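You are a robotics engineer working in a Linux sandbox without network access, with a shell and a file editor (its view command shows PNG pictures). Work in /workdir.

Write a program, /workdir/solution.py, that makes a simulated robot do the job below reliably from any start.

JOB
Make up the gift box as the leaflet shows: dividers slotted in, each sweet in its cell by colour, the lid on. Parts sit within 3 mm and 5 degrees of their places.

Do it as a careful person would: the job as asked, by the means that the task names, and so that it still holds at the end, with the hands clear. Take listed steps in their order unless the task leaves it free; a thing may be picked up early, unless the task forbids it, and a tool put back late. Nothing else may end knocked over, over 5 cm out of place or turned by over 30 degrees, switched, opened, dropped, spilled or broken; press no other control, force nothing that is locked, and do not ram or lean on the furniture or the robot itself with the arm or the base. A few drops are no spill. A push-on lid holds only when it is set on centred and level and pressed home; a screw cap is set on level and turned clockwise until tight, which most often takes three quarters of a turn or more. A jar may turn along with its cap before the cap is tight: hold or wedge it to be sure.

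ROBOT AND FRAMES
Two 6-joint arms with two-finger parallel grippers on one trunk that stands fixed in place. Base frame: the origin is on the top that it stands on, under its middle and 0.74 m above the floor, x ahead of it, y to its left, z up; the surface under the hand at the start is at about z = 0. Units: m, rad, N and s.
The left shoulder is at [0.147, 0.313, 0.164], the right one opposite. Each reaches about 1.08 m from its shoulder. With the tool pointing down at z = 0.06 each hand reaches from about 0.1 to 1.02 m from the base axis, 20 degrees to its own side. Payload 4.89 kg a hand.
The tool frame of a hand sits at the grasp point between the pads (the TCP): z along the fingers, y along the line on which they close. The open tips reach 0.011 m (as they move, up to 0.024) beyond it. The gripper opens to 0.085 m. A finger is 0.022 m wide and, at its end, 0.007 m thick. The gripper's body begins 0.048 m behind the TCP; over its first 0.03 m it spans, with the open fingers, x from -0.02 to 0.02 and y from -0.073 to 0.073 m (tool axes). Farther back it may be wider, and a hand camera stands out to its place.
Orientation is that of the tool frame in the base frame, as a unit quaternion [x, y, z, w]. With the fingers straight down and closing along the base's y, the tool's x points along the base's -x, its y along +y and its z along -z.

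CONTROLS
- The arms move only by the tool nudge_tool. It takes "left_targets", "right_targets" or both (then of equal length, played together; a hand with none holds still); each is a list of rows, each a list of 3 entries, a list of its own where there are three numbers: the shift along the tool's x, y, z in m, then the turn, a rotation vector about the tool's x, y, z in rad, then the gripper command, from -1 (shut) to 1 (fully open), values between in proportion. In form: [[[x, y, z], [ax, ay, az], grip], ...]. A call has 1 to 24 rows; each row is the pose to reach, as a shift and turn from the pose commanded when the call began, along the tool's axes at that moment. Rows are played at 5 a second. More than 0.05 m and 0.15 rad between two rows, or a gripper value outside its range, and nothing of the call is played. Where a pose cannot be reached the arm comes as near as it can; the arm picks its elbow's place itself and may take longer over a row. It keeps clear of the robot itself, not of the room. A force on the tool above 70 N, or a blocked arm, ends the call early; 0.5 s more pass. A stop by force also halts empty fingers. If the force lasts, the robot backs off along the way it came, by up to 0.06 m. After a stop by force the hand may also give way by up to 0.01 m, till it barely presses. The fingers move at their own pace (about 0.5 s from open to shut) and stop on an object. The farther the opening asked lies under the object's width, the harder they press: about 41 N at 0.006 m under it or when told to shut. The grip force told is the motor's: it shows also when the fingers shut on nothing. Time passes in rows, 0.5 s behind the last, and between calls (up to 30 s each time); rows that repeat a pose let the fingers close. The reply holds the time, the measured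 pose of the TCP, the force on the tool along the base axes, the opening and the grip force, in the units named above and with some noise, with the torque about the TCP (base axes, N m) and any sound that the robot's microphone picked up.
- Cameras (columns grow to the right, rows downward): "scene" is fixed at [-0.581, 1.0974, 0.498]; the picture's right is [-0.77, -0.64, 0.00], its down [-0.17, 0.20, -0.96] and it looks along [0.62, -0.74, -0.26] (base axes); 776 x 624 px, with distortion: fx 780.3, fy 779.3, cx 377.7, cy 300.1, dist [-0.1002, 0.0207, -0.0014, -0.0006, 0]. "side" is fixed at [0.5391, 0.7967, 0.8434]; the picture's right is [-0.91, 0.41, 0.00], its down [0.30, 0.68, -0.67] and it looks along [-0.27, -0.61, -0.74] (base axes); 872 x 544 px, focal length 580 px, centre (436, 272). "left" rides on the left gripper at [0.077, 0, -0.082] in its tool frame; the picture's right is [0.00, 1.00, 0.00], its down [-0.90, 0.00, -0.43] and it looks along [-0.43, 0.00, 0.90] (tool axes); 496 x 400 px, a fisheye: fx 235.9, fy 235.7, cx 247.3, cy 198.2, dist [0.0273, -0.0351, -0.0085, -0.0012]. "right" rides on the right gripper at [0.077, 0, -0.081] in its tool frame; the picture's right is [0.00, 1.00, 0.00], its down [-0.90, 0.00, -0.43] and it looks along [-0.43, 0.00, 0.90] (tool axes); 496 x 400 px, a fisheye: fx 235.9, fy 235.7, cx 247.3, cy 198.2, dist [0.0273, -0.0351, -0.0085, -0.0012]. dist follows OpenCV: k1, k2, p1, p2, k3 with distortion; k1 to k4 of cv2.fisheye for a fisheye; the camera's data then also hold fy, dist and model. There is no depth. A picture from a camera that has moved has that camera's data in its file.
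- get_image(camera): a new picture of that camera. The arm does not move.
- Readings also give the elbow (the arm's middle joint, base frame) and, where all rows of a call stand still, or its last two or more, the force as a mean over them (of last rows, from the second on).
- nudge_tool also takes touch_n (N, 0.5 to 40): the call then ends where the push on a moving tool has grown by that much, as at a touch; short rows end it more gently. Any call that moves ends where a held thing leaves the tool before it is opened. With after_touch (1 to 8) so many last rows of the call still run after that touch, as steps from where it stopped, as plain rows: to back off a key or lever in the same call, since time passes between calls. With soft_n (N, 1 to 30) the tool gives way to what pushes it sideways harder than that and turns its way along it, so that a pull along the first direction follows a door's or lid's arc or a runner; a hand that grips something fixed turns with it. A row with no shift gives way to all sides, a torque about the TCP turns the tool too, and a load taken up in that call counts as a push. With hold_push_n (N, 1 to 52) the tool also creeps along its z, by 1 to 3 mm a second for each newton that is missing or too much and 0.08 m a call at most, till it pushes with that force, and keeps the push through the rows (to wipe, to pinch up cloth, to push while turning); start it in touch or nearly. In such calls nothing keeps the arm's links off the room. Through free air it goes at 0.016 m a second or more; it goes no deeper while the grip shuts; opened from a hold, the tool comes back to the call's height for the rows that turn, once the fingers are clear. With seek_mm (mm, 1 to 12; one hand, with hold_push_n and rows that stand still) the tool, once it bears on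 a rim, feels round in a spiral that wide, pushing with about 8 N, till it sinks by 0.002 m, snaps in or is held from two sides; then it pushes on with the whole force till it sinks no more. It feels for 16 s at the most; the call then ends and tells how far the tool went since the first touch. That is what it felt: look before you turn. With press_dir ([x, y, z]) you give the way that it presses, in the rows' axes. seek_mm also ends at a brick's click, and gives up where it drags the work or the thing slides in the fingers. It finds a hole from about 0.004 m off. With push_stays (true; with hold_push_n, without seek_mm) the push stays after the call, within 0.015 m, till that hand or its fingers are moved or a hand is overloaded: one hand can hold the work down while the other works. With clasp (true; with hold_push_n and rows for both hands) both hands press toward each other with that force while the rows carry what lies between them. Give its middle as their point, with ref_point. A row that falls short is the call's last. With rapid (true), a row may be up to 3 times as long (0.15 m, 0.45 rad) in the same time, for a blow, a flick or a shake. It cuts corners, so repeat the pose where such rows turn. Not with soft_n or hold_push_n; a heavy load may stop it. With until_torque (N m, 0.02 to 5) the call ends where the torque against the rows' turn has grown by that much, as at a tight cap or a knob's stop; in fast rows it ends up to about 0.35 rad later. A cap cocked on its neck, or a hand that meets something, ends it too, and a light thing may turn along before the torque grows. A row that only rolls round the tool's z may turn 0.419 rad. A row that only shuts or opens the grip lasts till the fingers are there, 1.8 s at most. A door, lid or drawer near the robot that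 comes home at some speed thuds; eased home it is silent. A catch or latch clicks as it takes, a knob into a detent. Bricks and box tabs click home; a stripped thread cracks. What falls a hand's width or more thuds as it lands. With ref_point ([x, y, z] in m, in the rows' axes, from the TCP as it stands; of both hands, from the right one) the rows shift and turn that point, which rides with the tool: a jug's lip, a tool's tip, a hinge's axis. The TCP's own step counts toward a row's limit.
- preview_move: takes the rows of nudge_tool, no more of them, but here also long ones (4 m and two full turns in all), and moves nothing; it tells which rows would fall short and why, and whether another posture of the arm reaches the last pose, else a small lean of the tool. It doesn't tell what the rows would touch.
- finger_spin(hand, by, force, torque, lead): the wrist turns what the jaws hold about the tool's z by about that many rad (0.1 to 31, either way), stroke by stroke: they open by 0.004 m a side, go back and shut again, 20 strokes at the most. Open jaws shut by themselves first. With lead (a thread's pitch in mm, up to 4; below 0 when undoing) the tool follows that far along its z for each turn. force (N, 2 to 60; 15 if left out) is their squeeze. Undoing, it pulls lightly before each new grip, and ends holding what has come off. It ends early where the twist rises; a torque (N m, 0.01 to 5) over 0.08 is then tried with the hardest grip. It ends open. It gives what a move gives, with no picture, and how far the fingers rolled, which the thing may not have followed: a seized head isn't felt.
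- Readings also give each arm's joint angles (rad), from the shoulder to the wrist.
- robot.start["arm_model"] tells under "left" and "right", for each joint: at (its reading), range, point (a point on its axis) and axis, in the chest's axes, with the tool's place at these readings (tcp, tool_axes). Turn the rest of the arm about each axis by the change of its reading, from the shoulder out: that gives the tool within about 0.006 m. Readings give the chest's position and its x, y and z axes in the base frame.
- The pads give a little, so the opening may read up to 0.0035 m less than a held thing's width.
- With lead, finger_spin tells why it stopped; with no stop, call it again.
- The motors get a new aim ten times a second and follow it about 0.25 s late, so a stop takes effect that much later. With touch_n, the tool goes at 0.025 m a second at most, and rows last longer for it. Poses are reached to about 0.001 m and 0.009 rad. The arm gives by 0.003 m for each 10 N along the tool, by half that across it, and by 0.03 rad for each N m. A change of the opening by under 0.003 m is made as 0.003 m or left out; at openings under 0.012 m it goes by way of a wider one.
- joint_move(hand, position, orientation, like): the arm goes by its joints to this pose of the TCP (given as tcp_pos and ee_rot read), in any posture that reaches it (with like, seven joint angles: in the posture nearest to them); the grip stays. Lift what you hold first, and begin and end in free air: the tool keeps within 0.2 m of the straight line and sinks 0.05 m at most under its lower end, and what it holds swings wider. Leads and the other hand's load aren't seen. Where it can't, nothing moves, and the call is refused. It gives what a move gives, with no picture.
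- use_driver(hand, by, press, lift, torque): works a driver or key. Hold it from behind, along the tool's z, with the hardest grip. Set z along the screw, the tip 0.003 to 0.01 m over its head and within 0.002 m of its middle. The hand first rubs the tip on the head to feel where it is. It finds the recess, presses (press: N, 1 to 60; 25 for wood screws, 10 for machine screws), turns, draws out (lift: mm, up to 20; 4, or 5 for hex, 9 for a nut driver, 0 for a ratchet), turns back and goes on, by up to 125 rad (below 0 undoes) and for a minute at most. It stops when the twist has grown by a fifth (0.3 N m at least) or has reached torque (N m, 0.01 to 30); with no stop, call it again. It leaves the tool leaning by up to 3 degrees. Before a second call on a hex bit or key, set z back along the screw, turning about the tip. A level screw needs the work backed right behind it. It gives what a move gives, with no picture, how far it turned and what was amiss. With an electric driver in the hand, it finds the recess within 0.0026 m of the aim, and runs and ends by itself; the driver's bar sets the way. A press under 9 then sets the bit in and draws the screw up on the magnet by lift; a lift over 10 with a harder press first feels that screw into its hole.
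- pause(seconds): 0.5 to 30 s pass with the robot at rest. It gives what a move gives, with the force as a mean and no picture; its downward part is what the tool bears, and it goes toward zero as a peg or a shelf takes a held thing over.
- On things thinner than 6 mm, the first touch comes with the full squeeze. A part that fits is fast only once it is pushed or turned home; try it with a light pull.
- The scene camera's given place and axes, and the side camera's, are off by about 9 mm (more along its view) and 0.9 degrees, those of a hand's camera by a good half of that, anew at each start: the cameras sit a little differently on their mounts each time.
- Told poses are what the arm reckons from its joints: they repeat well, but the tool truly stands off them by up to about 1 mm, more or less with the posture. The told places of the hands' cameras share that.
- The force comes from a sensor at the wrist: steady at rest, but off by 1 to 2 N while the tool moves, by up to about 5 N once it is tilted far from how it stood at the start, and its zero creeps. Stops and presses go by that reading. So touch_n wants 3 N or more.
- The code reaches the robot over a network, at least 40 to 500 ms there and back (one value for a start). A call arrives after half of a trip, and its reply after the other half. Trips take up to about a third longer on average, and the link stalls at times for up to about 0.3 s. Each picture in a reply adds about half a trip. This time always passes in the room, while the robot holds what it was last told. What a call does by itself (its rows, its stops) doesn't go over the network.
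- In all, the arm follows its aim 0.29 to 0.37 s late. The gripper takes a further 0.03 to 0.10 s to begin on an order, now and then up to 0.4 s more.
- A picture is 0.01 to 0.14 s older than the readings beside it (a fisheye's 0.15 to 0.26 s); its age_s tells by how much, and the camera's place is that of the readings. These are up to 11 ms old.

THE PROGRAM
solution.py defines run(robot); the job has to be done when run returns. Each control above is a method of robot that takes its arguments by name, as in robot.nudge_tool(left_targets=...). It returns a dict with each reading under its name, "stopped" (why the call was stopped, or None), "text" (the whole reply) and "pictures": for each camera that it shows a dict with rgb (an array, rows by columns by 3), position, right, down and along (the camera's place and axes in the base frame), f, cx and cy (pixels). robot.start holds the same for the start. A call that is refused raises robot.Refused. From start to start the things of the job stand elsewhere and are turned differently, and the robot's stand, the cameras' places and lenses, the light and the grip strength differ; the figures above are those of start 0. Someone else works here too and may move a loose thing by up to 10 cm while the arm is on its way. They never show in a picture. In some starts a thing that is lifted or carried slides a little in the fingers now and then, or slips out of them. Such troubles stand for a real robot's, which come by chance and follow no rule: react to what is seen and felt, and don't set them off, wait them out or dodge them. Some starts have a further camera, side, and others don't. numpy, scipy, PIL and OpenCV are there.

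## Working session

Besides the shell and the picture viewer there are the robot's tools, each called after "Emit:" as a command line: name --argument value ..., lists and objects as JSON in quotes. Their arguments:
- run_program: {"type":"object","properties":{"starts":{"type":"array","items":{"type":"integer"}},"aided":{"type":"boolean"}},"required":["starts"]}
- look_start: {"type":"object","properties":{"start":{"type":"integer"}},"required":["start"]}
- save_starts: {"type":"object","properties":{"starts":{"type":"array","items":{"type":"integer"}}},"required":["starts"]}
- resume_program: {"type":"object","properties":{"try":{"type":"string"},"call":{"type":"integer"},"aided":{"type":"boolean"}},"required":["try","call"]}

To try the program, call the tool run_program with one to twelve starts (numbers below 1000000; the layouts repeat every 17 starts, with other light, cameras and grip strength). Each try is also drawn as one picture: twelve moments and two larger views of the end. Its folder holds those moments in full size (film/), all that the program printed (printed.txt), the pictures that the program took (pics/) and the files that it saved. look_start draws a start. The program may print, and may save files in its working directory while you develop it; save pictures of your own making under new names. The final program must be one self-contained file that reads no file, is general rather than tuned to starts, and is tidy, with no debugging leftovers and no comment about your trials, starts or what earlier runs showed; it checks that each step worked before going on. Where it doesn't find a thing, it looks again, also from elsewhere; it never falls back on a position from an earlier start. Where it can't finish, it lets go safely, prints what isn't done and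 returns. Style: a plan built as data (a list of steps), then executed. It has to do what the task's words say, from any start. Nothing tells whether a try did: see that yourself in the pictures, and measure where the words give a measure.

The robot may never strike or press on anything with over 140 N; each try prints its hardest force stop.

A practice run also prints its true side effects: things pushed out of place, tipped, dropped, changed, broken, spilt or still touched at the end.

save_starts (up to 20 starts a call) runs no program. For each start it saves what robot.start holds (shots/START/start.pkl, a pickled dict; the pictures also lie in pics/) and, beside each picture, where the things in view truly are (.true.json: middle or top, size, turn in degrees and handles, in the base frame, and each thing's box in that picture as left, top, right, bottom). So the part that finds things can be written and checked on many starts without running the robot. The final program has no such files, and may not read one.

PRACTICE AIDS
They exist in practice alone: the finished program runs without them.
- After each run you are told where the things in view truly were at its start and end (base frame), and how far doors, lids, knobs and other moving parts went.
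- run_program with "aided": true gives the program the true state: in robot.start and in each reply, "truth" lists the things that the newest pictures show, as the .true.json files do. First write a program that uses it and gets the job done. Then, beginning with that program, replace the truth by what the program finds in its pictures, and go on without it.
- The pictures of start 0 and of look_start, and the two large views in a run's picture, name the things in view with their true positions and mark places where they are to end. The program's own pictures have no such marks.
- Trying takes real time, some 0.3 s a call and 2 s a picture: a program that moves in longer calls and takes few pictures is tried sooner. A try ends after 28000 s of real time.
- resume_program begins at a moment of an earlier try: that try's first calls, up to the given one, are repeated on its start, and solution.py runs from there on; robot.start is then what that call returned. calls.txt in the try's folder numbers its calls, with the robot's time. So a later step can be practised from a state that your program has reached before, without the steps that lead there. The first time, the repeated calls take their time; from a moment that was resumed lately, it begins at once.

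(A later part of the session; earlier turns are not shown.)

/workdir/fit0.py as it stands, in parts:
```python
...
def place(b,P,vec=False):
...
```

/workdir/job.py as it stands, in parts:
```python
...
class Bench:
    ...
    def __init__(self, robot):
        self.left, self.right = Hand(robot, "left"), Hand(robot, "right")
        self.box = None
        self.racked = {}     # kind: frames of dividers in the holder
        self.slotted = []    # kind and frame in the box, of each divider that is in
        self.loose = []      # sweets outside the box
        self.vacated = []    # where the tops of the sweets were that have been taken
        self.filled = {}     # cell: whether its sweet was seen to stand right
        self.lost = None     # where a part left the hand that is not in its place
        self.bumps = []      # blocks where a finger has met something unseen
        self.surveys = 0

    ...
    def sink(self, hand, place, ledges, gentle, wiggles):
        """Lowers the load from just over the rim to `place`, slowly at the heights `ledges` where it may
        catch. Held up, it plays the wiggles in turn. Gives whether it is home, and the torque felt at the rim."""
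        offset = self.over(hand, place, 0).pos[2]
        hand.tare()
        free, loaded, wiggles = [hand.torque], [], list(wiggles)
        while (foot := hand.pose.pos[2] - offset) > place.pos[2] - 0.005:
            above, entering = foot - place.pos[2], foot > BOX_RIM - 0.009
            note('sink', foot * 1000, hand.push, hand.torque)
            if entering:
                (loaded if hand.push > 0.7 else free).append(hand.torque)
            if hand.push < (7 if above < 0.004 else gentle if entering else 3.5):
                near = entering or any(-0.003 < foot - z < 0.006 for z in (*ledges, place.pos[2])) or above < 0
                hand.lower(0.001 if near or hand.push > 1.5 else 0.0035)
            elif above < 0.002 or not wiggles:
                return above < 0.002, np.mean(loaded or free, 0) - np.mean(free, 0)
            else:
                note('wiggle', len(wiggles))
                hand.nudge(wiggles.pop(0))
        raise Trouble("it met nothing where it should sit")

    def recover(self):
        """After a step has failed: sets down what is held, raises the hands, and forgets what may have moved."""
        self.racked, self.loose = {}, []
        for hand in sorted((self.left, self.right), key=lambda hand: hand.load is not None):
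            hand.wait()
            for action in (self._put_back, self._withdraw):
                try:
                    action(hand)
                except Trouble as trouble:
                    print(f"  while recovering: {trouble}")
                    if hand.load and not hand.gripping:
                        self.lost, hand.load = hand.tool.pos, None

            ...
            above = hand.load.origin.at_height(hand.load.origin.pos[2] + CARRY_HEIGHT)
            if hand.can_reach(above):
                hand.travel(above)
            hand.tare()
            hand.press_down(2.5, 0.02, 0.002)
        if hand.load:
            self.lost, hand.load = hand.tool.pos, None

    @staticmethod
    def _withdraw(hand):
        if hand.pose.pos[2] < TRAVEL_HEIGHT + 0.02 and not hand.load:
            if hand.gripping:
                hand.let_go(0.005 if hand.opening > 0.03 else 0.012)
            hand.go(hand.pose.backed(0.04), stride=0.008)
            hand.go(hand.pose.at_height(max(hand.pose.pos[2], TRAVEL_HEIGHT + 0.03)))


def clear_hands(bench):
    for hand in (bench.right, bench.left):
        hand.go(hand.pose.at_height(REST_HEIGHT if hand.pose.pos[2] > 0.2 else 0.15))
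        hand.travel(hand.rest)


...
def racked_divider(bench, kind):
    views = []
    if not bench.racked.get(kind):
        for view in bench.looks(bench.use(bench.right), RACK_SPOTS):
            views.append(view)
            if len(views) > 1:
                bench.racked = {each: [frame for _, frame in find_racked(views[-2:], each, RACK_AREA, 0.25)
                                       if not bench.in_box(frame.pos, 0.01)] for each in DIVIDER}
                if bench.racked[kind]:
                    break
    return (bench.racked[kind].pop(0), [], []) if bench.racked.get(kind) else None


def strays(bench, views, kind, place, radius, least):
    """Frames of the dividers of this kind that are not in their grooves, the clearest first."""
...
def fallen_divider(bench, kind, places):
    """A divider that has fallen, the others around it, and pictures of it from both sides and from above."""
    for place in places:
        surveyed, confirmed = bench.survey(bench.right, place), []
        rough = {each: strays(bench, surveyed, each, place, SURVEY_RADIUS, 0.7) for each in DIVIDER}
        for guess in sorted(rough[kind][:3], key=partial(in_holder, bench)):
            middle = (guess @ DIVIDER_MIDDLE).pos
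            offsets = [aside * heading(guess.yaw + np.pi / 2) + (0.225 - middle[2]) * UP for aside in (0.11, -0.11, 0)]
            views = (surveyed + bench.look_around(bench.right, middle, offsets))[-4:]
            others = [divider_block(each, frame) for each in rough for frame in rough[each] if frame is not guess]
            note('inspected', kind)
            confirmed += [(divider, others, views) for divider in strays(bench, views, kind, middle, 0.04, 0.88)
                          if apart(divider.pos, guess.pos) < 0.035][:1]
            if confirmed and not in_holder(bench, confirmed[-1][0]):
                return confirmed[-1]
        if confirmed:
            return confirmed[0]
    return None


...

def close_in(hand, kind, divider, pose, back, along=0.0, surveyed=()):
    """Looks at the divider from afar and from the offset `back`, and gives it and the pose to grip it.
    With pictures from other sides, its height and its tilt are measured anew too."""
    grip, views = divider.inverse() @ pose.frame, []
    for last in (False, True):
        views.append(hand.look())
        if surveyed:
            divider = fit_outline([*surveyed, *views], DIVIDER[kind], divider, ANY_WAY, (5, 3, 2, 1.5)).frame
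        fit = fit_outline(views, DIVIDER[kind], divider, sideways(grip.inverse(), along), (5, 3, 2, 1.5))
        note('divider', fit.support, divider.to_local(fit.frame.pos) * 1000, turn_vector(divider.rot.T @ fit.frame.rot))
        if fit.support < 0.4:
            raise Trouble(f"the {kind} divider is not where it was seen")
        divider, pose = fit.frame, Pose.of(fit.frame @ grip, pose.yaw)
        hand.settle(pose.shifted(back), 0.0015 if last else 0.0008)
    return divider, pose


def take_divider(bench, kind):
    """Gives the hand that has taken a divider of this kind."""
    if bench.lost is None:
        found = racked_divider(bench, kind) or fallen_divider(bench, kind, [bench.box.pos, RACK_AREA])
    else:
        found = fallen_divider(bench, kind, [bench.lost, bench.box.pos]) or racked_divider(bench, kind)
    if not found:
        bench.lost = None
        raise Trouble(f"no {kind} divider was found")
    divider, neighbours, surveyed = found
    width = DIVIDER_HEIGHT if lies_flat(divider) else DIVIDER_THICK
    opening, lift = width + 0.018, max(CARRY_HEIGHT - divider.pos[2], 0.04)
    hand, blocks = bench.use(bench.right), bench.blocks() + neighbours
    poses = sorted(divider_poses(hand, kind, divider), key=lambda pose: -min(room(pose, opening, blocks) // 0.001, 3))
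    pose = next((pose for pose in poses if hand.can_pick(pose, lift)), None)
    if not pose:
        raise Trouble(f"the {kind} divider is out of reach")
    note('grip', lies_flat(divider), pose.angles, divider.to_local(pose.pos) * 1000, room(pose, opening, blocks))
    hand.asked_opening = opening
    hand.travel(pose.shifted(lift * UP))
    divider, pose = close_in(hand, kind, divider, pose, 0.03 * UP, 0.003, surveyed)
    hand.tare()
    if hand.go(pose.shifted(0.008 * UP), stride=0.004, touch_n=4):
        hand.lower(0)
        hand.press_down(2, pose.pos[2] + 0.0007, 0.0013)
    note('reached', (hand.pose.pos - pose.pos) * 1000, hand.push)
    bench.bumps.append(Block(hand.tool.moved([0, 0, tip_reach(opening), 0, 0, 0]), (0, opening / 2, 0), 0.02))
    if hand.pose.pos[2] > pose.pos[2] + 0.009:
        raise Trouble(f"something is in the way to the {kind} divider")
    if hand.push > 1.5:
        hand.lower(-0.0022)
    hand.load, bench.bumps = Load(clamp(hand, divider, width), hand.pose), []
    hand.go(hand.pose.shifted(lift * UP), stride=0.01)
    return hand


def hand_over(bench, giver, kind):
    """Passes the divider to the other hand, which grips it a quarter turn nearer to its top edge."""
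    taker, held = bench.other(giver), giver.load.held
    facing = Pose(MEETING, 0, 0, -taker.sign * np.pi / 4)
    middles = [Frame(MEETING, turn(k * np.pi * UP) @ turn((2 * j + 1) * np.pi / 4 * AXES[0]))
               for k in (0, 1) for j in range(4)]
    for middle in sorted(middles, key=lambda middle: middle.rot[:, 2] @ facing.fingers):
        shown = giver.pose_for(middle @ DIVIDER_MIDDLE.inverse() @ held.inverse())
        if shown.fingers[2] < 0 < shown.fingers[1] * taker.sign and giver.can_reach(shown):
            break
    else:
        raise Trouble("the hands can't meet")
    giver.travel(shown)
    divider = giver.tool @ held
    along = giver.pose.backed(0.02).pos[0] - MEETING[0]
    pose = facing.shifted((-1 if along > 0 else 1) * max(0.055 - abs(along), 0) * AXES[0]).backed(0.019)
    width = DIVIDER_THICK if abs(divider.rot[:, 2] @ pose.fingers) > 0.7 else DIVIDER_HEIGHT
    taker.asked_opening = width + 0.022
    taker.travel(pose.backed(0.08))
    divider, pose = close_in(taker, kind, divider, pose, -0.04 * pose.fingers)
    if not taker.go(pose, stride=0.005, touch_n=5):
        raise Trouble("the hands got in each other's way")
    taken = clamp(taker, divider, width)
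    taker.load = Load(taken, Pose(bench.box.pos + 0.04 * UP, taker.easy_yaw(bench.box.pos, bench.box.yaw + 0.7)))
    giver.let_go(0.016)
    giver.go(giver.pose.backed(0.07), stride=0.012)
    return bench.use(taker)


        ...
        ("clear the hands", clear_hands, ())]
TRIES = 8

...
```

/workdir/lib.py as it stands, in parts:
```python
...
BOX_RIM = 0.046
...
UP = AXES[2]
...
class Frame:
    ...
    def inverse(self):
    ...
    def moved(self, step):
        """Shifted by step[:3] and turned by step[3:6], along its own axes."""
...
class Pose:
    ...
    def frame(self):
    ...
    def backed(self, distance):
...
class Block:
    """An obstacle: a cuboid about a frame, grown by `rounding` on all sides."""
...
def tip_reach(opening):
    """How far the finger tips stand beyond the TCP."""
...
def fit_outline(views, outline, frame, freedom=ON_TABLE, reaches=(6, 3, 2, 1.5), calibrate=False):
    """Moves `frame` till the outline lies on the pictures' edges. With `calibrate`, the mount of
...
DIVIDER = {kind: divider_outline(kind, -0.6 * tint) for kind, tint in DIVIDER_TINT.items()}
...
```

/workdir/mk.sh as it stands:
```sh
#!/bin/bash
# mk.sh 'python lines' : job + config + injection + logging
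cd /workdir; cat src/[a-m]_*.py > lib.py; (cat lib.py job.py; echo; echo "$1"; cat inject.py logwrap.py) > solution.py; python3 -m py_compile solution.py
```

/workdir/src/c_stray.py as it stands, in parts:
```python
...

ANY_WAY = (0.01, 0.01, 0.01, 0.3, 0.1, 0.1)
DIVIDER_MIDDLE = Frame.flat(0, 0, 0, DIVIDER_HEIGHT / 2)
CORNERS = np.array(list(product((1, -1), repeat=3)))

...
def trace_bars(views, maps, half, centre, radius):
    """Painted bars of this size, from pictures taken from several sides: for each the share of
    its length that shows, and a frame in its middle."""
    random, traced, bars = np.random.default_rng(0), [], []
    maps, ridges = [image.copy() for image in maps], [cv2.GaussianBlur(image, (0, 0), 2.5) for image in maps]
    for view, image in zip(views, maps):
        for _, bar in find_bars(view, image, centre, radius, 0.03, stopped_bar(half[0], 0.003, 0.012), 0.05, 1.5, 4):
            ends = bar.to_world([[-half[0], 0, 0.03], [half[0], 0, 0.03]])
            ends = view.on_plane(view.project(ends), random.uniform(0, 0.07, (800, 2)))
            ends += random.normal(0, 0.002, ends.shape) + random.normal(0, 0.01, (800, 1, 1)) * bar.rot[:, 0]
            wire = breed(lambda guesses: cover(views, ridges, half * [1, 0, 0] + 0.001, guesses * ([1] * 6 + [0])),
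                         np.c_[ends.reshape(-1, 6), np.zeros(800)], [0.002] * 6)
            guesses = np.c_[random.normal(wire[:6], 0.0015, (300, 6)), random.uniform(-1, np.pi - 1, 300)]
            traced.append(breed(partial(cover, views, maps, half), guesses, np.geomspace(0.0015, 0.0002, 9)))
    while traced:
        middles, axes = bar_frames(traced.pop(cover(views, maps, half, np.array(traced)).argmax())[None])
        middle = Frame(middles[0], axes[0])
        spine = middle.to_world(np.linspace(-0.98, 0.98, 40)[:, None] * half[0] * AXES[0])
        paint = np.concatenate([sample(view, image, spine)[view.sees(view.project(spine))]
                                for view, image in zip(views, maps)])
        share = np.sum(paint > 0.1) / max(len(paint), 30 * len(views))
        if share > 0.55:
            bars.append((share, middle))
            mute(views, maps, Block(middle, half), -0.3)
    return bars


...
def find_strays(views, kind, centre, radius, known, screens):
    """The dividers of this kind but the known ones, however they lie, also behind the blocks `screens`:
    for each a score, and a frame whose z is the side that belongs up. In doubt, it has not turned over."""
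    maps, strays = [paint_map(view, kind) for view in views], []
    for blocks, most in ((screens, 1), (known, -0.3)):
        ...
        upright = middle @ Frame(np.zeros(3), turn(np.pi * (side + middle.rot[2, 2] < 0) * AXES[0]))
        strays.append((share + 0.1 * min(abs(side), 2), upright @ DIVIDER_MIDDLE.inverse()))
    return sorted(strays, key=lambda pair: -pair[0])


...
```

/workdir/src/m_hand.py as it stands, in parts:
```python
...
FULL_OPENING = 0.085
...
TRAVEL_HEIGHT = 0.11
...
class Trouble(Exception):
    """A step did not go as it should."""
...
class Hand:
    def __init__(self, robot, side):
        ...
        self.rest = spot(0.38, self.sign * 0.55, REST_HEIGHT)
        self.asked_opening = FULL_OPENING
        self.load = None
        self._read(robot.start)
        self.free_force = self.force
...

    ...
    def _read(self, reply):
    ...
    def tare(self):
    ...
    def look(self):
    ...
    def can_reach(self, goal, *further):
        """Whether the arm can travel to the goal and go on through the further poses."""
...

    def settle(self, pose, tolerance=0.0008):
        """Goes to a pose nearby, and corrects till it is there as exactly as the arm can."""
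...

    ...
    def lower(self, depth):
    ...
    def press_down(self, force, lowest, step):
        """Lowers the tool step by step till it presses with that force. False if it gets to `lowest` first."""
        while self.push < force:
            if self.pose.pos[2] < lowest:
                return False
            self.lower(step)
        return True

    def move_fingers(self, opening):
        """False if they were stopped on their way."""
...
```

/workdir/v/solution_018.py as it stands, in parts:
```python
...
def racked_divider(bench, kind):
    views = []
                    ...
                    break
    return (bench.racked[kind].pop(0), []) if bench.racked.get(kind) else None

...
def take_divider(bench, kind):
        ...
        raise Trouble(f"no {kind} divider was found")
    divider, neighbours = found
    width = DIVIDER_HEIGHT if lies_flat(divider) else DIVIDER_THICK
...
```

```bash
cd /workdir && python3 - <<'E'
import re
def sub(path, a, b, n=1):
    s=open(path).read(); assert s.count(a)==n, (path, a, s.count(a)); open(path,'w').write(s.replace(a,b))
S='src/c_stray.py'; J='job.py'; H='src/m_hand.py'
sub(S,"if share > 0.55:","if share > 0.45:")
sub(S,"""        strays.append((share + 0.1 * min(abs(side), 2), upright @ DIVIDER_MIDDLE.inverse()))
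""","""        fit = fit_outline(views, DIVIDER[kind], upright @ DIVIDER_MIDDLE.inverse(), SAME_ROLL, (3, 2, 1.5))
        strays.append((share + 0.15 * min(abs(side), 3), fit.frame))
""")
sub(S,"ANY_WAY = (0.01, 0.01, 0.01, 0.3, 0.1, 0.1)\n","ANY_WAY = (0.01, 0.01, 0.01, 0.3, 0.1, 0.1)\nSAME_ROLL = (0.005, 0.005, 0.005, 0, 0.05, 0.05)\n")
sub(J,"(bench.racked[kind].pop(0), [], [])","(bench.racked[kind].pop(0), [])")
sub(J,'''"""A divider that has fallen, the others around it, and pictures of it from both sides and from above."""''',
      '''"""A divider that has fallen, measured from both sides and from above, and the others around it."""''')
sub(J,"""            confirmed += [(divider, others, views) for divider in strays(bench, views, kind, middle, 0.04, 0.88)""",
      """            confirmed += [(divider, others) for divider in strays(bench, views, kind, middle, 0.04, 0.97)""")
sub(J,'''def close_in(hand, kind, divider, pose, back, along=0.0, surveyed=()):
    """Looks at the divider from afar and from the offset `back`, and gives it and the pose to grip it.
    With pictures from other sides, its height and its tilt are measured anew too."""
    grip, views = divider.inverse() @ pose.frame, []
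    for last in (False, True):
        views.append(hand.look())
        if surveyed:
            divider = fit_outline([*surveyed, *views], DIVIDER[kind], divider, ANY_WAY, (5, 3, 2, 1.5)).frame
''','''def close_in(hand, kind, divider, pose, back, least_support, along=0.0):
    """Looks at the divider from afar and from the offset `back`, and gives it and the pose to grip it."""
    grip, views = divider.inverse() @ pose.frame, []
    for last in (False, True):
        views.append(hand.look())
''')
sub(J,"""        if fit.support < 0.4:
            raise Trouble(f"the {kind} divider is not where it was seen")""","""        if fit.support < least_support:
            raise Trouble(f"the {kind} divider is not where it was seen")""")
sub(J,"divider, neighbours, surveyed = found","divider, neighbours = found")
sub(J,"""    divider, pose = close_in(hand, kind, divider, pose, 0.03 * UP, 0.003, surveyed)
    hand.tare()
""","""    divider, pose = close_in(hand, kind, divider, pose, 0.03 * UP, 0.35, 0.003)
    bench.bumps.append(Block(pose.frame.moved([0, 0, tip_reach(opening), 0, 0, 0]), (0, opening / 2, 0), 0.02))
    hand.tare()
""")
sub(J,"""    bench.bumps.append(Block(hand.tool.moved([0, 0, tip_reach(opening), 0, 0, 0]), (0, opening / 2, 0), 0.02))
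""","")
sub(J,"close_in(taker, kind, divider, pose, -0.04 * pose.fingers)","close_in(taker, kind, divider, pose, -0.04 * pose.fingers, 0.2)")
sub(J,"and giver.can_reach(shown):","and giver.can_reach(shown, shown.backed(0.085)):")
sub(J,"self.bumps = []      # blocks where a finger has met something unseen","self.bumps = []      # blocks where a grip has failed")
# bounded loops
sub(H,'''        """Lowers the tool step by step till it presses with that force. False if it gets to `lowest` first."""
        while self.push < force:
            if self.pose.pos[2] < lowest:
                return False
            self.lower(step)
        return True
''','''        """Lowers the tool step by step till it presses with that force. False if it gets to `lowest`
        first, or as low as the arm can."""
        for _ in range(int(1.5 * (self.pose.pos[2] - lowest) / step) + 12):
            if self.push >= force or self.pose.pos[2] < lowest:
                break
            self.lower(step)
        return self.push >= force
''')
sub(J,"""        while (foot := hand.pose.pos[2] - offset) > place.pos[2] - 0.005:
            above, entering = foot - place.pos[2], foot > BOX_RIM - 0.009
""","""        for _ in range(120):
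            foot = hand.pose.pos[2] - offset
            above, entering = foot - place.pos[2], foot > BOX_RIM - 0.009
            if above < -0.005:
                break
""")
sub(H,"""        self.asked_opening = FULL_OPENING
        self.load = None
""","""        self.posture = list(robot.start[f"{side}_joint angles"])
        self.asked_opening = FULL_OPENING
        self.load = None
""")
sub(H,'''    def settle(self, pose''','''    def untangle(self):
        """Goes to rest by the joints if no straight way leads there."""
        if not self.can_reach(self.rest):
            orientation = Rotation.from_matrix(self.rest.frame.rot).as_quat().tolist()
            try:
                self._read(self.robot.joint_move(hand=self.side, position=self.rest.pos.tolist(),
                                                 orientation=orientation, like=self.posture))
            except self.robot.Refused as refusal:
                raise Trouble(f"the {self.side} arm could not get free: {refusal}") from refusal

    def settle(self, pose''')
sub(J,"for action in (self._put_back, self._withdraw):","for action in (self._put_back, self._withdraw, self._untangle):")
sub(J,'''

def clear_hands(bench):''','''
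    @staticmethod
    def _untangle(hand):
        if hand.pose.pos[2] > TRAVEL_HEIGHT and not hand.load:
            hand.untangle()


def clear_hands(bench):''')
sub(J,"TRIES = 8","TRIES = 10")
E
./mk.sh 'BUDGET=1000; SEED=1; FAULTS={"divider":0.9}; ROWS=(2,34); PLAN=PLAN[:7]+PLAN[-1:]' && echo ok
```

```text
ok
```

Emit:
run_program --starts '[3,14,8,10,12,1,4,5]' --aided true

```text
start 3: the program ran to its end; ended at 918 s after 661 calls; force stops 0; side effects: none; picture: runs/024_start3/film.png
truly, at the start (base frame, m): wooden gift box middle [0.332, -0.114, 0.023], turned -83.0 degrees; long divider middle [0.218, -0.401, 0.02], turned -94.0 degrees; short divider middle [0.286, -0.406, 0.02], turned -94.0 degrees; long divider middle [0.252, -0.403, 0.02], turned -94.0 degrees; short divider middle [0.32, -0.408, 0.02], turned -94.0 degrees; pink mochi sweet middle [0.325, 0.18, 0.02], turned -111.0 degrees; green mochi sweet middle [0.281, 0.276, 0.02], turned -74.0 degrees; purple mochi sweet middle [0.16, 0.163, 0.02], turned -37.0 degrees; white mochi sweet middle [0.255, 0.206, 0.02], turned 0.0 degrees; yellow mochi sweet middle [0.212, 0.302, 0.02], turned 37.0 degrees; white mochi sweet middle [0.299, 0.111, 0.02], turned 74.0 degrees; purple mochi sweet middle [0.229, 0.137, 0.02], turned 111.0 degrees; green mochi sweet middle [0.186, 0.233, 0.02], turned 148.0 degrees; pink mochi sweet middle [0.351, 0.25, 0.02], turned -175.0 degrees; clear lid middle [0.491, -0.45, 0.016], turned 89.0 degrees; gift box leaflet middle [0.592, -0.059, 0.133], turned -85.0 degrees
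truly, at the end (base frame, m): wooden gift box middle [0.332, -0.113, 0.023], turned -83.0 degrees; long divider middle [0.362, -0.109, 0.018], turned -83.0 degrees; short divider middle [0.327, -0.078, 0.018], turned 7.0 degrees; long divider middle [0.301, -0.117, 0.018], turned -83.0 degrees; short divider middle [0.336, -0.147, 0.018], turned -173.0 degrees; pink mochi sweet middle [0.325, 0.18, 0.02], turned -111.0 degrees; green mochi sweet middle [0.281, 0.276, 0.02], turned -74.0 degrees; purple mochi sweet middle [0.16, 0.163, 0.02], turned -37.0 degrees; white mochi sweet middle [0.255, 0.206, 0.02], turned 0.0 degrees; yellow mochi sweet middle [0.212, 0.302, 0.02], turned 37.0 degrees; white mochi sweet middle [0.299, 0.111, 0.02], turned 74.0 degrees; purple mochi sweet middle [0.229, 0.137, 0.02], turned 111.0 degrees; green mochi sweet middle [0.186, 0.233, 0.02], turned 148.0 degrees; pink mochi sweet middle [0.351, 0.25, 0.02], turned -175.0 degrees; clear lid middle [0.491, -0.45, 0.016], turned 89.0 degrees; divider holder middle [0.269, -0.405, 0.009], turned -94.0 degrees
INJECT slot in the second long divider [ 0.298 -0.089  0.084]
slot in the second long divider: it has slipped out of the right hand
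INJECT slot in the first short divider [ 0.319 -0.206  0.092]
slot in the first short divider: it has slipped out of the right hand
INJECT slot in the second short divider [ 0.321 -0.2    0.092]
slot in the second short divider: it has slipped out of the right hand
slot in the second short divider: the hands can't meet
The gift box is made up.

start 14: the program ran to its end; ended at 996 s after 766 calls; force stops 0; side effects: none; picture: runs/024_start14/film.png
truly, at the start (base frame, m): wooden gift box middle [0.318, -0.104, 0.023], turned -67.0 degrees; long divider middle [0.243, -0.397, 0.02], turned -68.0 degrees; short divider middle [0.306, -0.372, 0.02], turned -68.0 degrees; long divider middle [0.274, -0.384, 0.02], turned -68.0 degrees; short divider middle [0.338, -0.359, 0.02], turned -68.0 degrees; pink mochi sweet middle [0.361, 0.238, 0.02], turned -72.0 degrees; green mochi sweet middle [0.268, 0.286, 0.02], turned -35.0 degrees; purple mochi sweet middle [0.243, 0.122, 0.02], turned 2.0 degrees; white mochi sweet middle [0.291, 0.215, 0.02], turned 39.0 degrees; yellow mochi sweet middle [0.198, 0.263, 0.02], turned 76.0 degrees; white mochi sweet middle [0.384, 0.167, 0.02], turned 113.0 degrees; purple mochi sweet middle [0.313, 0.145, 0.02], turned 150.0 degrees; green mochi sweet middle [0.22, 0.193, 0.02], turned -173.0 degrees; pink mochi sweet middle [0.339, 0.308, 0.02], turned -136.0 degrees; clear lid middle [0.55, -0.432, 0.016], turned -135.0 degrees; gift box leaflet middle [0.607, -0.02, 0.133], turned -88.0 degrees
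truly, at the end (base frame, m): wooden gift box middle [0.228, -0.106, 0.023], turned -66.0 degrees; long divider middle [0.257, -0.093, 0.018], turned 114.0 degrees; short divider middle [0.215, -0.074, 0.018], turned -156.0 degrees; long divider middle [0.2, -0.118, 0.018], turned 114.0 degrees; short divider middle [0.243, -0.137, 0.018], turned 24.0 degrees; pink mochi sweet middle [0.361, 0.238, 0.02], turned -72.0 degrees; green mochi sweet middle [0.268, 0.286, 0.02], turned -35.0 degrees; purple mochi sweet middle [0.243, 0.122, 0.02], turned 2.0 degrees; white mochi sweet middle [0.291, 0.215, 0.02], turned 39.0 degrees; yellow mochi sweet middle [0.198, 0.263, 0.02], turned 76.0 degrees; white mochi sweet middle [0.384, 0.167, 0.02], turned 113.0 degrees; purple mochi sweet middle [0.313, 0.145, 0.02], turned 150.0 degrees; green mochi sweet middle [0.22, 0.193, 0.02], turned -173.0 degrees; pink mochi sweet middle [0.339, 0.308, 0.02], turned -136.0 degrees; clear lid middle [0.55, -0.432, 0.016], turned -135.0 degrees; divider holder middle [0.29, -0.378, 0.009], turned -68.0 degrees
look at the box with the left hand: the pictures of the box do not agree
INJECT slot in the first long divider [ 0.362 -0.409  0.089]
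slot in the first long divider: it has slipped out of the right hand
INJECT slot in the second long divider [ 0.293 -0.216  0.093]
slot in the second long divider: it has slipped out of the right hand
INJECT slot in the first short divider [ 0.25  -0.135  0.094]
slot in the first short divider: it has slipped out of the right hand
slot in the second short divider: the fingers did not get hold of it
slot in the second short divider: something is in the way to the short divider
slot in the second short divider: the fingers did not get hold of it
INJECT slot in the second short divider [ 0.213 -0.005  0.121]
slot in the second short divider: it has slipped out of the left hand
The gift box is made up.

start 8: the program ran to its end; ended at 788 s after 632 calls; force stops 1, the hardest at 70 N; side effects: none; picture: runs/024_start8/film.png
truly, at the start (base frame, m): wooden gift box middle [0.357, -0.065, 0.023], turned -88.0 degrees; long divider middle [0.268, -0.312, 0.02], turned -86.0 degrees; short divider middle [0.336, -0.308, 0.02], turned -86.0 degrees; long divider middle [0.302, -0.31, 0.02], turned -86.0 degrees; short divider middle [0.37, -0.305, 0.02], turned -86.0 degrees; pink mochi sweet middle [0.331, 0.215, 0.02], turned -89.0 degrees; green mochi sweet middle [0.256, 0.287, 0.02], turned -52.0 degrees; purple mochi sweet middle [0.185, 0.138, 0.02], turned -15.0 degrees; white mochi sweet middle [0.257, 0.213, 0.02], turned 22.0 degrees; yellow mochi sweet middle [0.182, 0.286, 0.02], turned 59.0 degrees; white mochi sweet middle [0.333, 0.141, 0.02], turned 96.0 degrees; purple mochi sweet middle [0.259, 0.139, 0.02], turned 133.0 degrees; green mochi sweet middle [0.183, 0.212, 0.02], turned 170.0 degrees; pink mochi sweet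 middle [0.33, 0.289, 0.02], turned -153.0 degrees; clear lid middle [0.598, -0.417, 0.016], turned 0.0 degrees; gift box leaflet middle [0.622, -0.069, 0.133], turned -88.0 degrees
truly, at the end (base frame, m): wooden gift box middle [0.362, -0.114, 0.023], turned -89.0 degrees; long divider middle [0.393, -0.113, 0.018], turned -89.0 degrees; short divider middle [0.329, -0.331, 0.02], turned -89.0 degrees; long divider middle [0.3, -0.238, 0.002], turned 1.0 degrees; short divider middle [0.362, -0.343, 0.02], turned -89.0 degrees; pink mochi sweet middle [0.331, 0.215, 0.02], turned -89.0 degrees; green mochi sweet middle [0.256, 0.287, 0.02], turned -52.0 degrees; purple mochi sweet middle [0.185, 0.138, 0.02], turned -15.0 degrees; white mochi sweet middle [0.257, 0.213, 0.02], turned 22.0 degrees; yellow mochi sweet middle [0.182, 0.286, 0.02], turned 59.0 degrees; white mochi sweet middle [0.333, 0.141, 0.02], turned 96.0 degrees; purple mochi sweet middle [0.259, 0.139, 0.02], turned 133.0 degrees; green mochi sweet middle [0.183, 0.212, 0.02], turned 170.0 degrees; pink mochi sweet middle [0.33, 0.289, 0.02], turned -153.0 degrees; clear lid middle [0.598, -0.417, 0.016], turned 0.0 degrees; divider holder middle [0.312, -0.333, 0.009], turned -89.0 degrees
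INJECT slot in the first long divider [ 0.301 -0.309  0.093]
slot in the first long divider: it has slipped out of the right hand
INJECT slot in the second long divider [ 0.302 -0.18   0.092]
slot in the second long divider: it has slipped out of the right hand
slot in the second long divider: something is in the way to the long divider
slot in the second long divider: something is in the way to the long divider
slot in the second long divider: something is in the way to the long divider
slot in the second long divider: something is in the way to the long divider
slot in the second long divider: no long divider was found
slot in the second long divider: something is in the way to the long divider
slot in the second long divider: something is in the way to the long divider
slot in the second long divider: the right hand was stopped: stopped in row 2 (right hand): the force on the tool passed its limit at 70 N (the readings are from after the stop); the commanded pose is now the measured one
slot in the second long divider: something is in the way to the long divider
Not done: slot in the second long divider; slot in the first short divider; slot in the second short divider

start 10: the program ran to its end; ended at 977 s after 527 calls; force stops 0; side effects: none; picture: runs/024_start10/film.png
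truly, at the start (base frame, m): wooden gift box middle [0.288, 0.025, 0.023], turned -173.0 degrees; long divider middle [0.184, -0.215, 0.02], turned -108.0 degrees; short divider middle [0.249, -0.236, 0.02], turned -108.0 degrees; long divider middle [0.217, -0.226, 0.02], turned -108.0 degrees; short divider middle [0.281, -0.246, 0.02], turned -108.0 degrees; pink mochi sweet middle [0.356, 0.334, 0.02], turned -74.0 degrees; green mochi sweet middle [0.265, 0.385, 0.02], turned -37.0 degrees; purple mochi sweet middle [0.234, 0.222, 0.02], turned 0.0 degrees; white mochi sweet middle [0.285, 0.314, 0.02], turned 37.0 degrees; yellow mochi sweet middle [0.194, 0.365, 0.02], turned 74.0 degrees; white mochi sweet middle [0.376, 0.262, 0.02], turned 111.0 degrees; purple mochi sweet middle [0.305, 0.242, 0.02], turned 148.0 degrees; green mochi sweet middle [0.214, 0.293, 0.02], turned -175.0 degrees; pink mochi sweet middle [0.336, 0.405, 0.02], turned -138.0 degrees; clear lid middle [0.478, -0.356, 0.016], turned 61.0 degrees; gift box leaflet middle [0.573, 0.111, 0.133], turned -88.0 degrees
truly, at the end (base frame, m): 
INJECT slot in the first long divider [ 0.217 -0.225  0.084]
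slot in the first long divider: it has slipped out of the right hand
slot in the first long divider: it has slipped out of the right hand
INJECT slot in the second long divider [ 0.217 -0.225  0.076]
slot in the second long divider: it has slipped out of the right hand
INJECT slot in the first short divider [ 0.219 -0.068  0.093]
slot in the first short divider: it has slipped out of the right hand
The gift box is made up.

start 12: the program ran to its end; ended at 605 s after 483 calls; force stops 0; side effects: none; picture: runs/024_start12/film.png
truly, at the start (base frame, m): wooden gift box middle [0.345, -0.125, 0.023], turned 175.0 degrees; long divider middle [0.215, -0.398, 0.02], turned -96.0 degrees; short divider middle [0.283, -0.406, 0.02], turned -96.0 degrees; long divider middle [0.249, -0.402, 0.02], turned -96.0 degrees; short divider middle [0.316, -0.409, 0.02], turned -96.0 degrees; pink mochi sweet middle [0.396, 0.228, 0.02], turned -80.0 degrees; green mochi sweet middle [0.31, 0.287, 0.02], turned -43.0 degrees; purple mochi sweet middle [0.264, 0.128, 0.02], turned -6.0 degrees; white mochi sweet middle [0.323, 0.214, 0.02], turned 31.0 degrees; yellow mochi sweet middle [0.237, 0.274, 0.02], turned 68.0 degrees; white mochi sweet middle [0.41, 0.155, 0.02], turned 105.0 degrees; purple mochi sweet middle [0.337, 0.142, 0.02], turned 142.0 degrees; green mochi sweet middle [0.251, 0.201, 0.02], turned 179.0 degrees; pink mochi sweet middle [0.383, 0.301, 0.02], turned -144.0 degrees; clear lid middle [0.512, -0.418, 0.016], turned -61.0 degrees; gift box leaflet middle [0.594, -0.005, 0.133], turned -94.0 degrees
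truly, at the end (base frame, m): 
INJECT slot in the first long divider [ 0.32  -0.178  0.092]
slot in the first long divider: it has slipped out of the right hand
INJECT slot in the second long divider [ 0.361 -0.343  0.093]
slot in the second long divider: it has slipped out of the right hand
The gift box is made up.

start 1: the program ran to its end; ended at 813 s after 550 calls; force stops 0; side effects: none; picture: runs/024_start1/film.png
truly, at the start (base frame, m): wooden gift box middle [0.362, 0.014, 0.023], turned -4.0 degrees; long divider middle [0.156, -0.214, 0.02], turned -127.0 degrees; short divider middle [0.21, -0.254, 0.02], turned -127.0 degrees; long divider middle [0.183, -0.234, 0.02], turned -127.0 degrees; short divider middle [0.238, -0.275, 0.02], turned -127.0 degrees; pink mochi sweet middle [0.36, 0.325, 0.02], turned -89.0 degrees; green mochi sweet middle [0.285, 0.398, 0.02], turned -52.0 degrees; purple mochi sweet middle [0.212, 0.25, 0.02], turned -15.0 degrees; white mochi sweet middle [0.286, 0.324, 0.02], turned 22.0 degrees; yellow mochi sweet middle [0.211, 0.398, 0.02], turned 59.0 degrees; white mochi sweet middle [0.36, 0.251, 0.02], turned 96.0 degrees; purple mochi sweet middle [0.286, 0.25, 0.02], turned 133.0 degrees; green mochi sweet middle [0.212, 0.324, 0.02], turned 170.0 degrees; pink mochi sweet middle [0.359, 0.399, 0.02], turned -153.0 degrees; clear lid middle [0.462, -0.342, 0.016], turned 122.0 degrees; red tape gun middle [0.204, 0.904, 0.029], turned 10.0 degrees
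truly, at the end (base frame, m): wooden gift box middle [0.384, 0.052, 0.023], turned -4.0 degrees; long divider middle [0.386, 0.083, 0.018], turned -4.0 degrees; short divider middle [0.419, 0.049, 0.018], turned 86.0 degrees; long divider middle [0.382, 0.021, 0.018], turned 176.0 degrees; short divider middle [0.349, 0.055, 0.018], turned -94.0 degrees; pink mochi sweet middle [0.36, 0.325, 0.02], turned -89.0 degrees; green mochi sweet middle [0.285, 0.398, 0.02], turned -52.0 degrees; purple mochi sweet middle [0.212, 0.25, 0.02], turned -15.0 degrees; white mochi sweet middle [0.286, 0.324, 0.02], turned 22.0 degrees; yellow mochi sweet middle [0.211, 0.398, 0.02], turned 59.0 degrees; white mochi sweet middle [0.36, 0.251, 0.02], turned 96.0 degrees; purple mochi sweet middle [0.286, 0.25, 0.02], turned 133.0 degrees; green mochi sweet middle [0.212, 0.324, 0.02], turned 170.0 degrees; pink mochi sweet middle [0.359, 0.399, 0.02], turned -153.0 degrees; clear lid middle [0.462, -0.342, 0.016], turned 122.0 degrees; sweets tray middle [0.286, 0.324, 0.006], turned -89.0 degrees
INJECT slot in the first long divider [ 0.274 -0.109  0.093]
slot in the first long divider: it has slipped out of the right hand
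slot in the first long divider: the fingers did not get hold of it
INJECT slot in the second long divider [ 0.293 -0.121  0.093]
slot in the second long divider: it has slipped out of the right hand
INJECT slot in the first short divider [ 0.269 -0.165  0.093]
slot in the first short divider: it has slipped out of the right hand
The gift box is made up.

start 4: the program ran to its end; ended at 754 s after 566 calls; force stops 0; side effects: none; picture: runs/024_start4/film.png
truly, at the start (base frame, m): wooden gift box middle [0.327, -0.093, 0.023], turned -86.0 degrees; long divider middle [0.193, -0.391, 0.02], turned -105.0 degrees; short divider middle [0.259, -0.409, 0.02], turned -105.0 degrees; long divider middle [0.226, -0.4, 0.02], turned -105.0 degrees; short divider middle [0.292, -0.418, 0.02], turned -105.0 degrees; pink mochi sweet middle [0.364, 0.168, 0.02], turned -104.0 degrees; green mochi sweet middle [0.311, 0.258, 0.02], turned -67.0 degrees; purple mochi sweet middle [0.203, 0.133, 0.02], turned -30.0 degrees; white mochi sweet middle [0.293, 0.187, 0.02], turned 7.0 degrees; yellow mochi sweet middle [0.239, 0.277, 0.02], turned 44.0 degrees; white mochi sweet middle [0.346, 0.097, 0.02], turned 81.0 degrees; purple mochi sweet middle [0.274, 0.115, 0.02], turned 118.0 degrees; green mochi sweet middle [0.221, 0.205, 0.02], turned 155.0 degrees; pink mochi sweet middle [0.383, 0.24, 0.02], turned -168.0 degrees; clear lid middle [0.564, -0.355, 0.016], turned -173.0 degrees; gift box leaflet middle [0.589, 0.03, 0.133], turned -90.0 degrees
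truly, at the end (base frame, m): 
INJECT slot in the second long divider [ 0.318 -0.279  0.091]
slot in the second long divider: it has slipped out of the right hand
INJECT slot in the first short divider [ 0.32  -0.148  0.093]
slot in the first short divider: it has slipped out of the right hand
INJECT slot in the second short divider [ 0.326 -0.217  0.091]
slot in the second short divider: it has slipped out of the right hand
slot in the second short divider: it has slipped out of the right hand
The gift box is made up.

start 5: the program ran to its end; ended at 924 s after 540 calls; force stops 0; side effects: none; picture: runs/024_start5/film.png
truly, at the start (base frame, m): wooden gift box middle [0.36, 0.01, 0.023], turned -90.0 degrees; long divider middle [0.206, -0.213, 0.02], turned -110.0 degrees; short divider middle [0.27, -0.236, 0.02], turned -110.0 degrees; long divider middle [0.238, -0.224, 0.02], turned -110.0 degrees; short divider middle [0.302, -0.247, 0.02], turned -110.0 degrees; pink mochi sweet middle [0.403, 0.281, 0.02], turned -112.0 degrees; green mochi sweet middle [0.362, 0.377, 0.02], turned -75.0 degrees; purple mochi sweet middle [0.238, 0.266, 0.02], turned -38.0 degrees; white mochi sweet middle [0.334, 0.308, 0.02], turned -1.0 degrees; yellow mochi sweet middle [0.293, 0.404, 0.02], turned 36.0 degrees; white mochi sweet middle [0.376, 0.212, 0.02], turned 73.0 degrees; purple mochi sweet middle [0.307, 0.239, 0.02], turned 110.0 degrees; green mochi sweet middle [0.266, 0.335, 0.02], turned 147.0 degrees; pink mochi sweet middle [0.43, 0.35, 0.02], turned -176.0 degrees; clear lid middle [0.499, -0.303, 0.016], turned -110.0 degrees; gift box leaflet middle [0.611, 0.079, 0.133], turned -88.0 degrees
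truly, at the end (base frame, m): wooden gift box middle [0.36, 0.011, 0.023], turned -90.0 degrees; long divider middle [0.391, 0.01, 0.018], turned -90.0 degrees; short divider middle [0.36, -0.025, 0.018], turned 180.0 degrees; long divider middle [0.329, 0.01, 0.018], turned -90.0 degrees; short divider middle [0.361, 0.045, 0.018], turned 180.0 degrees; pink mochi sweet middle [0.403, 0.281, 0.02], turned -112.0 degrees; green mochi sweet middle [0.362, 0.377, 0.02], turned -75.0 degrees; purple mochi sweet middle [0.238, 0.266, 0.02], turned -38.0 degrees; white mochi sweet middle [0.334, 0.308, 0.02], turned -1.0 degrees; yellow mochi sweet middle [0.293, 0.404, 0.02], turned 36.0 degrees; white mochi sweet middle [0.376, 0.212, 0.02], turned 73.0 degrees; purple mochi sweet middle [0.307, 0.239, 0.02], turned 110.0 degrees; green mochi sweet middle [0.266, 0.335, 0.02], turned 147.0 degrees; pink mochi sweet middle [0.43, 0.35, 0.02], turned -176.0 degrees; clear lid middle [0.499, -0.303, 0.016], turned -110.0 degrees; sweets tray middle [0.334, 0.308, 0.006], turned -112.0 degrees
INJECT slot in the first long divider [ 0.206 -0.212  0.092]
slot in the first long divider: it has slipped out of the right hand
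INJECT slot in the second long divider [ 0.205 -0.215  0.093]
slot in the second long divider: it has slipped out of the right hand
INJECT slot in the first short divider [ 0.271 -0.236  0.093]
slot in the first short divider: it has slipped out of the right hand
INJECT slot in the second short divider [ 0.321 -0.049  0.092]
slot in the second short divider: it has slipped out of the right hand
The gift box is made up.
```

```bash
cd /workdir; grep -v " sink \| bar \| track " runs/024_start8/notes.txt | sed -n '/second long/,$p' | cut -c1-150 | head -90
```

```text
153 STEP slot in the second long divider
160 grip False [-1.5,-0.,0.] [0.,0.,32.] 0.076
162 divider 0.905 [1.3,0.3,0.] [0.,0.,-0.003]
165 divider 0.865 [0.121,0.089,0.] [0.,0.,0.]
175 reached [-0.2,-0.1,-1.2] 0.050
176 clamp 0.004 31.800
181 INJECT [302.1,-179.5,91.5] False
181 TROUBLE it has slipped out of the right hand
187 STEP slot in the second long divider
196 stray long 0.933 3.812 [298.4,-206.1,2.3] [0.,1.,0.]
196 stray short 0.975 0.655 [370.2,-306.6,21.5] [-0.,-0.,1.]
196 stray short 1.000 0.138 [337.,-309.4,21.] [-0.,-0.,1.]
205 inspected long
205 stray long 0.942 6.288 [297.8,-205.7,2.3] [0.,1.,0.]
206 grip True [3.3,0.,0.] [-55.,20.,12.1] 0.003
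209 divider 0.931 [0.7,-0.,-0.5] [-0.,-0.001,0.]
212 divider 0.934 [0.018,0.,-0.052] [-0.,-0.,-0.]
214 reached [-0.4,0.4,16.2] 0.760
214 TROUBLE something is in the way to the long divider
220 STEP slot in the second long divider
230 stray long 1.000 3.805 [298.1,-206.1,2.5] [0.,1.,0.]
230 stray short 0.992 0.281 [369.8,-306.9,21.8] [-0.,-0.,1.]
230 stray short 1.000 0.168 [336.7,-304.7,22.1] [-0.,-0.,1.]
239 inspected long
239 stray long 0.961 6.546 [298.3,-206.,2.4] [0.,1.,-0.]
240 grip True [0.143,-0.003,0.] [55.,20.,12.] 0.000
242 divider 0.950 [-0.8,0.,0.] [0.,-0.004,0.]
246 divider 0.746 [0.034,0.,-0.073] [-0.,-0.,0.]
248 reached [-0.2,-0.5,22.9] -6.540
248 TROUBLE something is in the way to the long divider
255 STEP slot in the second long divider
267 stray long 0.742 1.768 [298.9,-224.7,3.8] [0.,1.,0.1]
267 stray short 0.992 0.058 [335.9,-317.6,22.2] [-0.,-0.,1.]
267 stray short 0.917 0.511 [371.3,-326.5,20.8] [-0.,-0.1,1.]
276 inspected long
276 stray long 0.617 2.571 [298.7,-224.6,4.5] [0.,1.,0.]
277 grip True [0.06,0.014,-0.] [-0.,20.,12.7] 0.000
279 divider 0.733 [-0.2,0.,-0.5] [0.,-0.002,-0.]
283 divider 0.450 [0.169,-0.,0.414] [0.,0.001,0.]
285 reached [-0.1,-1.,24.3] -4.910
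285 TROUBLE something is in the way to the long divider
291 STEP slot in the second long divider
300 stray long 0.817 1.889 [299.,-226.8,2.5] [-0.,1.,0.]
300 stray short 0.983 0.868 [371.2,-328.,20.6] [-0.,-0.,1.]
300 stray short 1.000 0.272 [336.8,-317.9,20.5] [-0.,-0.,1.]
309 inspected long
309 stray long 0.766 2.923 [299.3,-226.4,3.1] [0.,1.,0.]
310 grip True [0.06,-0.001,0.] [83.,20.,12.9] -0.002
312 divider 0.874 [-1.5,-0.,0.3] [-0.,0.,0.]
316 divider 0.618 [-0.037,-0.,-0.037] [0.,-0.001,0.]
318 reached [-0.5,0.4,25.9] -3.430
318 TROUBLE something is in the way to the long divider
325 STEP slot in the second long divider
337 stray long 0.517 1.780 [299.1,-239.2,5.6] [0.,1.,-0.1]
337 stray short 0.975 0.520 [367.9,-337.9,20.] [0.,-0.,1.]
337 stray short 1.000 -0.064 [334.3,-332.9,21.2] [0.,0.,1.]
346 inspected long
346 stray long 0.649 1.460 [300.3,-238.4,3.4] [0.,1.,0.]
355 stray long 0.500 -0.994 [307.1,-241.6,13.1] [0.,-0.7,0.7]
355 stray short 0.691 0.118 [368.2,-296.7,21.6] [0.,-0.,1.]
355 stray short 0.575 0.019 [364.2,-213.5,15.1] [0.,-0.,1.]
367 TROUBLE no long divider was found
371 STEP slot in the second long divider
392 stray long 0.475 1.186 [302.2,-239.8,8.1] [0.,0.9,-0.5]
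392 stray short 0.892 -0.075 [334.6,-300.3,21.7] [0.,0.,1.]
392 stray short 0.675 -0.559 [365.7,-212.6,16.9] [0.,-0.2,1.]
392 stray short 0.468 0.072 [534.8,-196.,9.6] [0.,0.8,-0.6]
401 stray long 0.990 1.632 [300.8,-238.3,3.4] [-0.,1.,0.1]
401 stray short 1.000 1.691 [368.7,-342.7,18.6] [0.,-0.1,1.]
401 stray short 1.000 0.825 [335.1,-331.2,19.6] [-0.,-0.,1.]
410 inspected long
410 stray long 0.790 1.241 [300.4,-238.1,2.4] [0.,1.,0.]
416 grip True [0.016,-0.275,0.] [70.,20.1,12.2] -0.013
418 divider 0.800 [0.,0.,-0.6] [0.,0.008,-0.]
420 divider 0.581 [-0.079,-0.,0.149] [0.,0.001,0.]
422 reached [0.1,-0.3,27.9] 1.160
422 TROUBLE something is in the way to the long divider
428 STEP slot in the second long divider
449 stray long 0.583 1.094 [302.4,-240.1,5.4] [-0.,1.,-0.3]
449 stray short 0.742 0.054 [368.1,-305.1,21.3] [0.,-0.,1.]
449 stray short 0.533 -0.638 [367.3,-212.1,18.9] [-0.,0.1,1.]
458 inspected long
458 stray long 0.604 1.993 [300.6,-238.8,4.] [0.,1.,0.1]
467 stray long 0.990 -1.531 [300.,-238.7,2.4] [0.,1.,-0.]
467 stray short 1.000 1.337 [369.7,-343.,16.9] [0.,-0.1,1.]
467 stray short 1.000 1.267 [334.5,-330.6,19.3] [0.,-0.,1.]
476 inspected long
476 stray long 0.805 1.595 [300.4,-238.5,2.2] [-0.,1.,0.]
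482 grip True [0.,-0.5,-0.] [-0.,18.6,12.] -0.014
484 divider 0.605 [0.1,-0.,-1.1] [0.,0.004,-0.]
```

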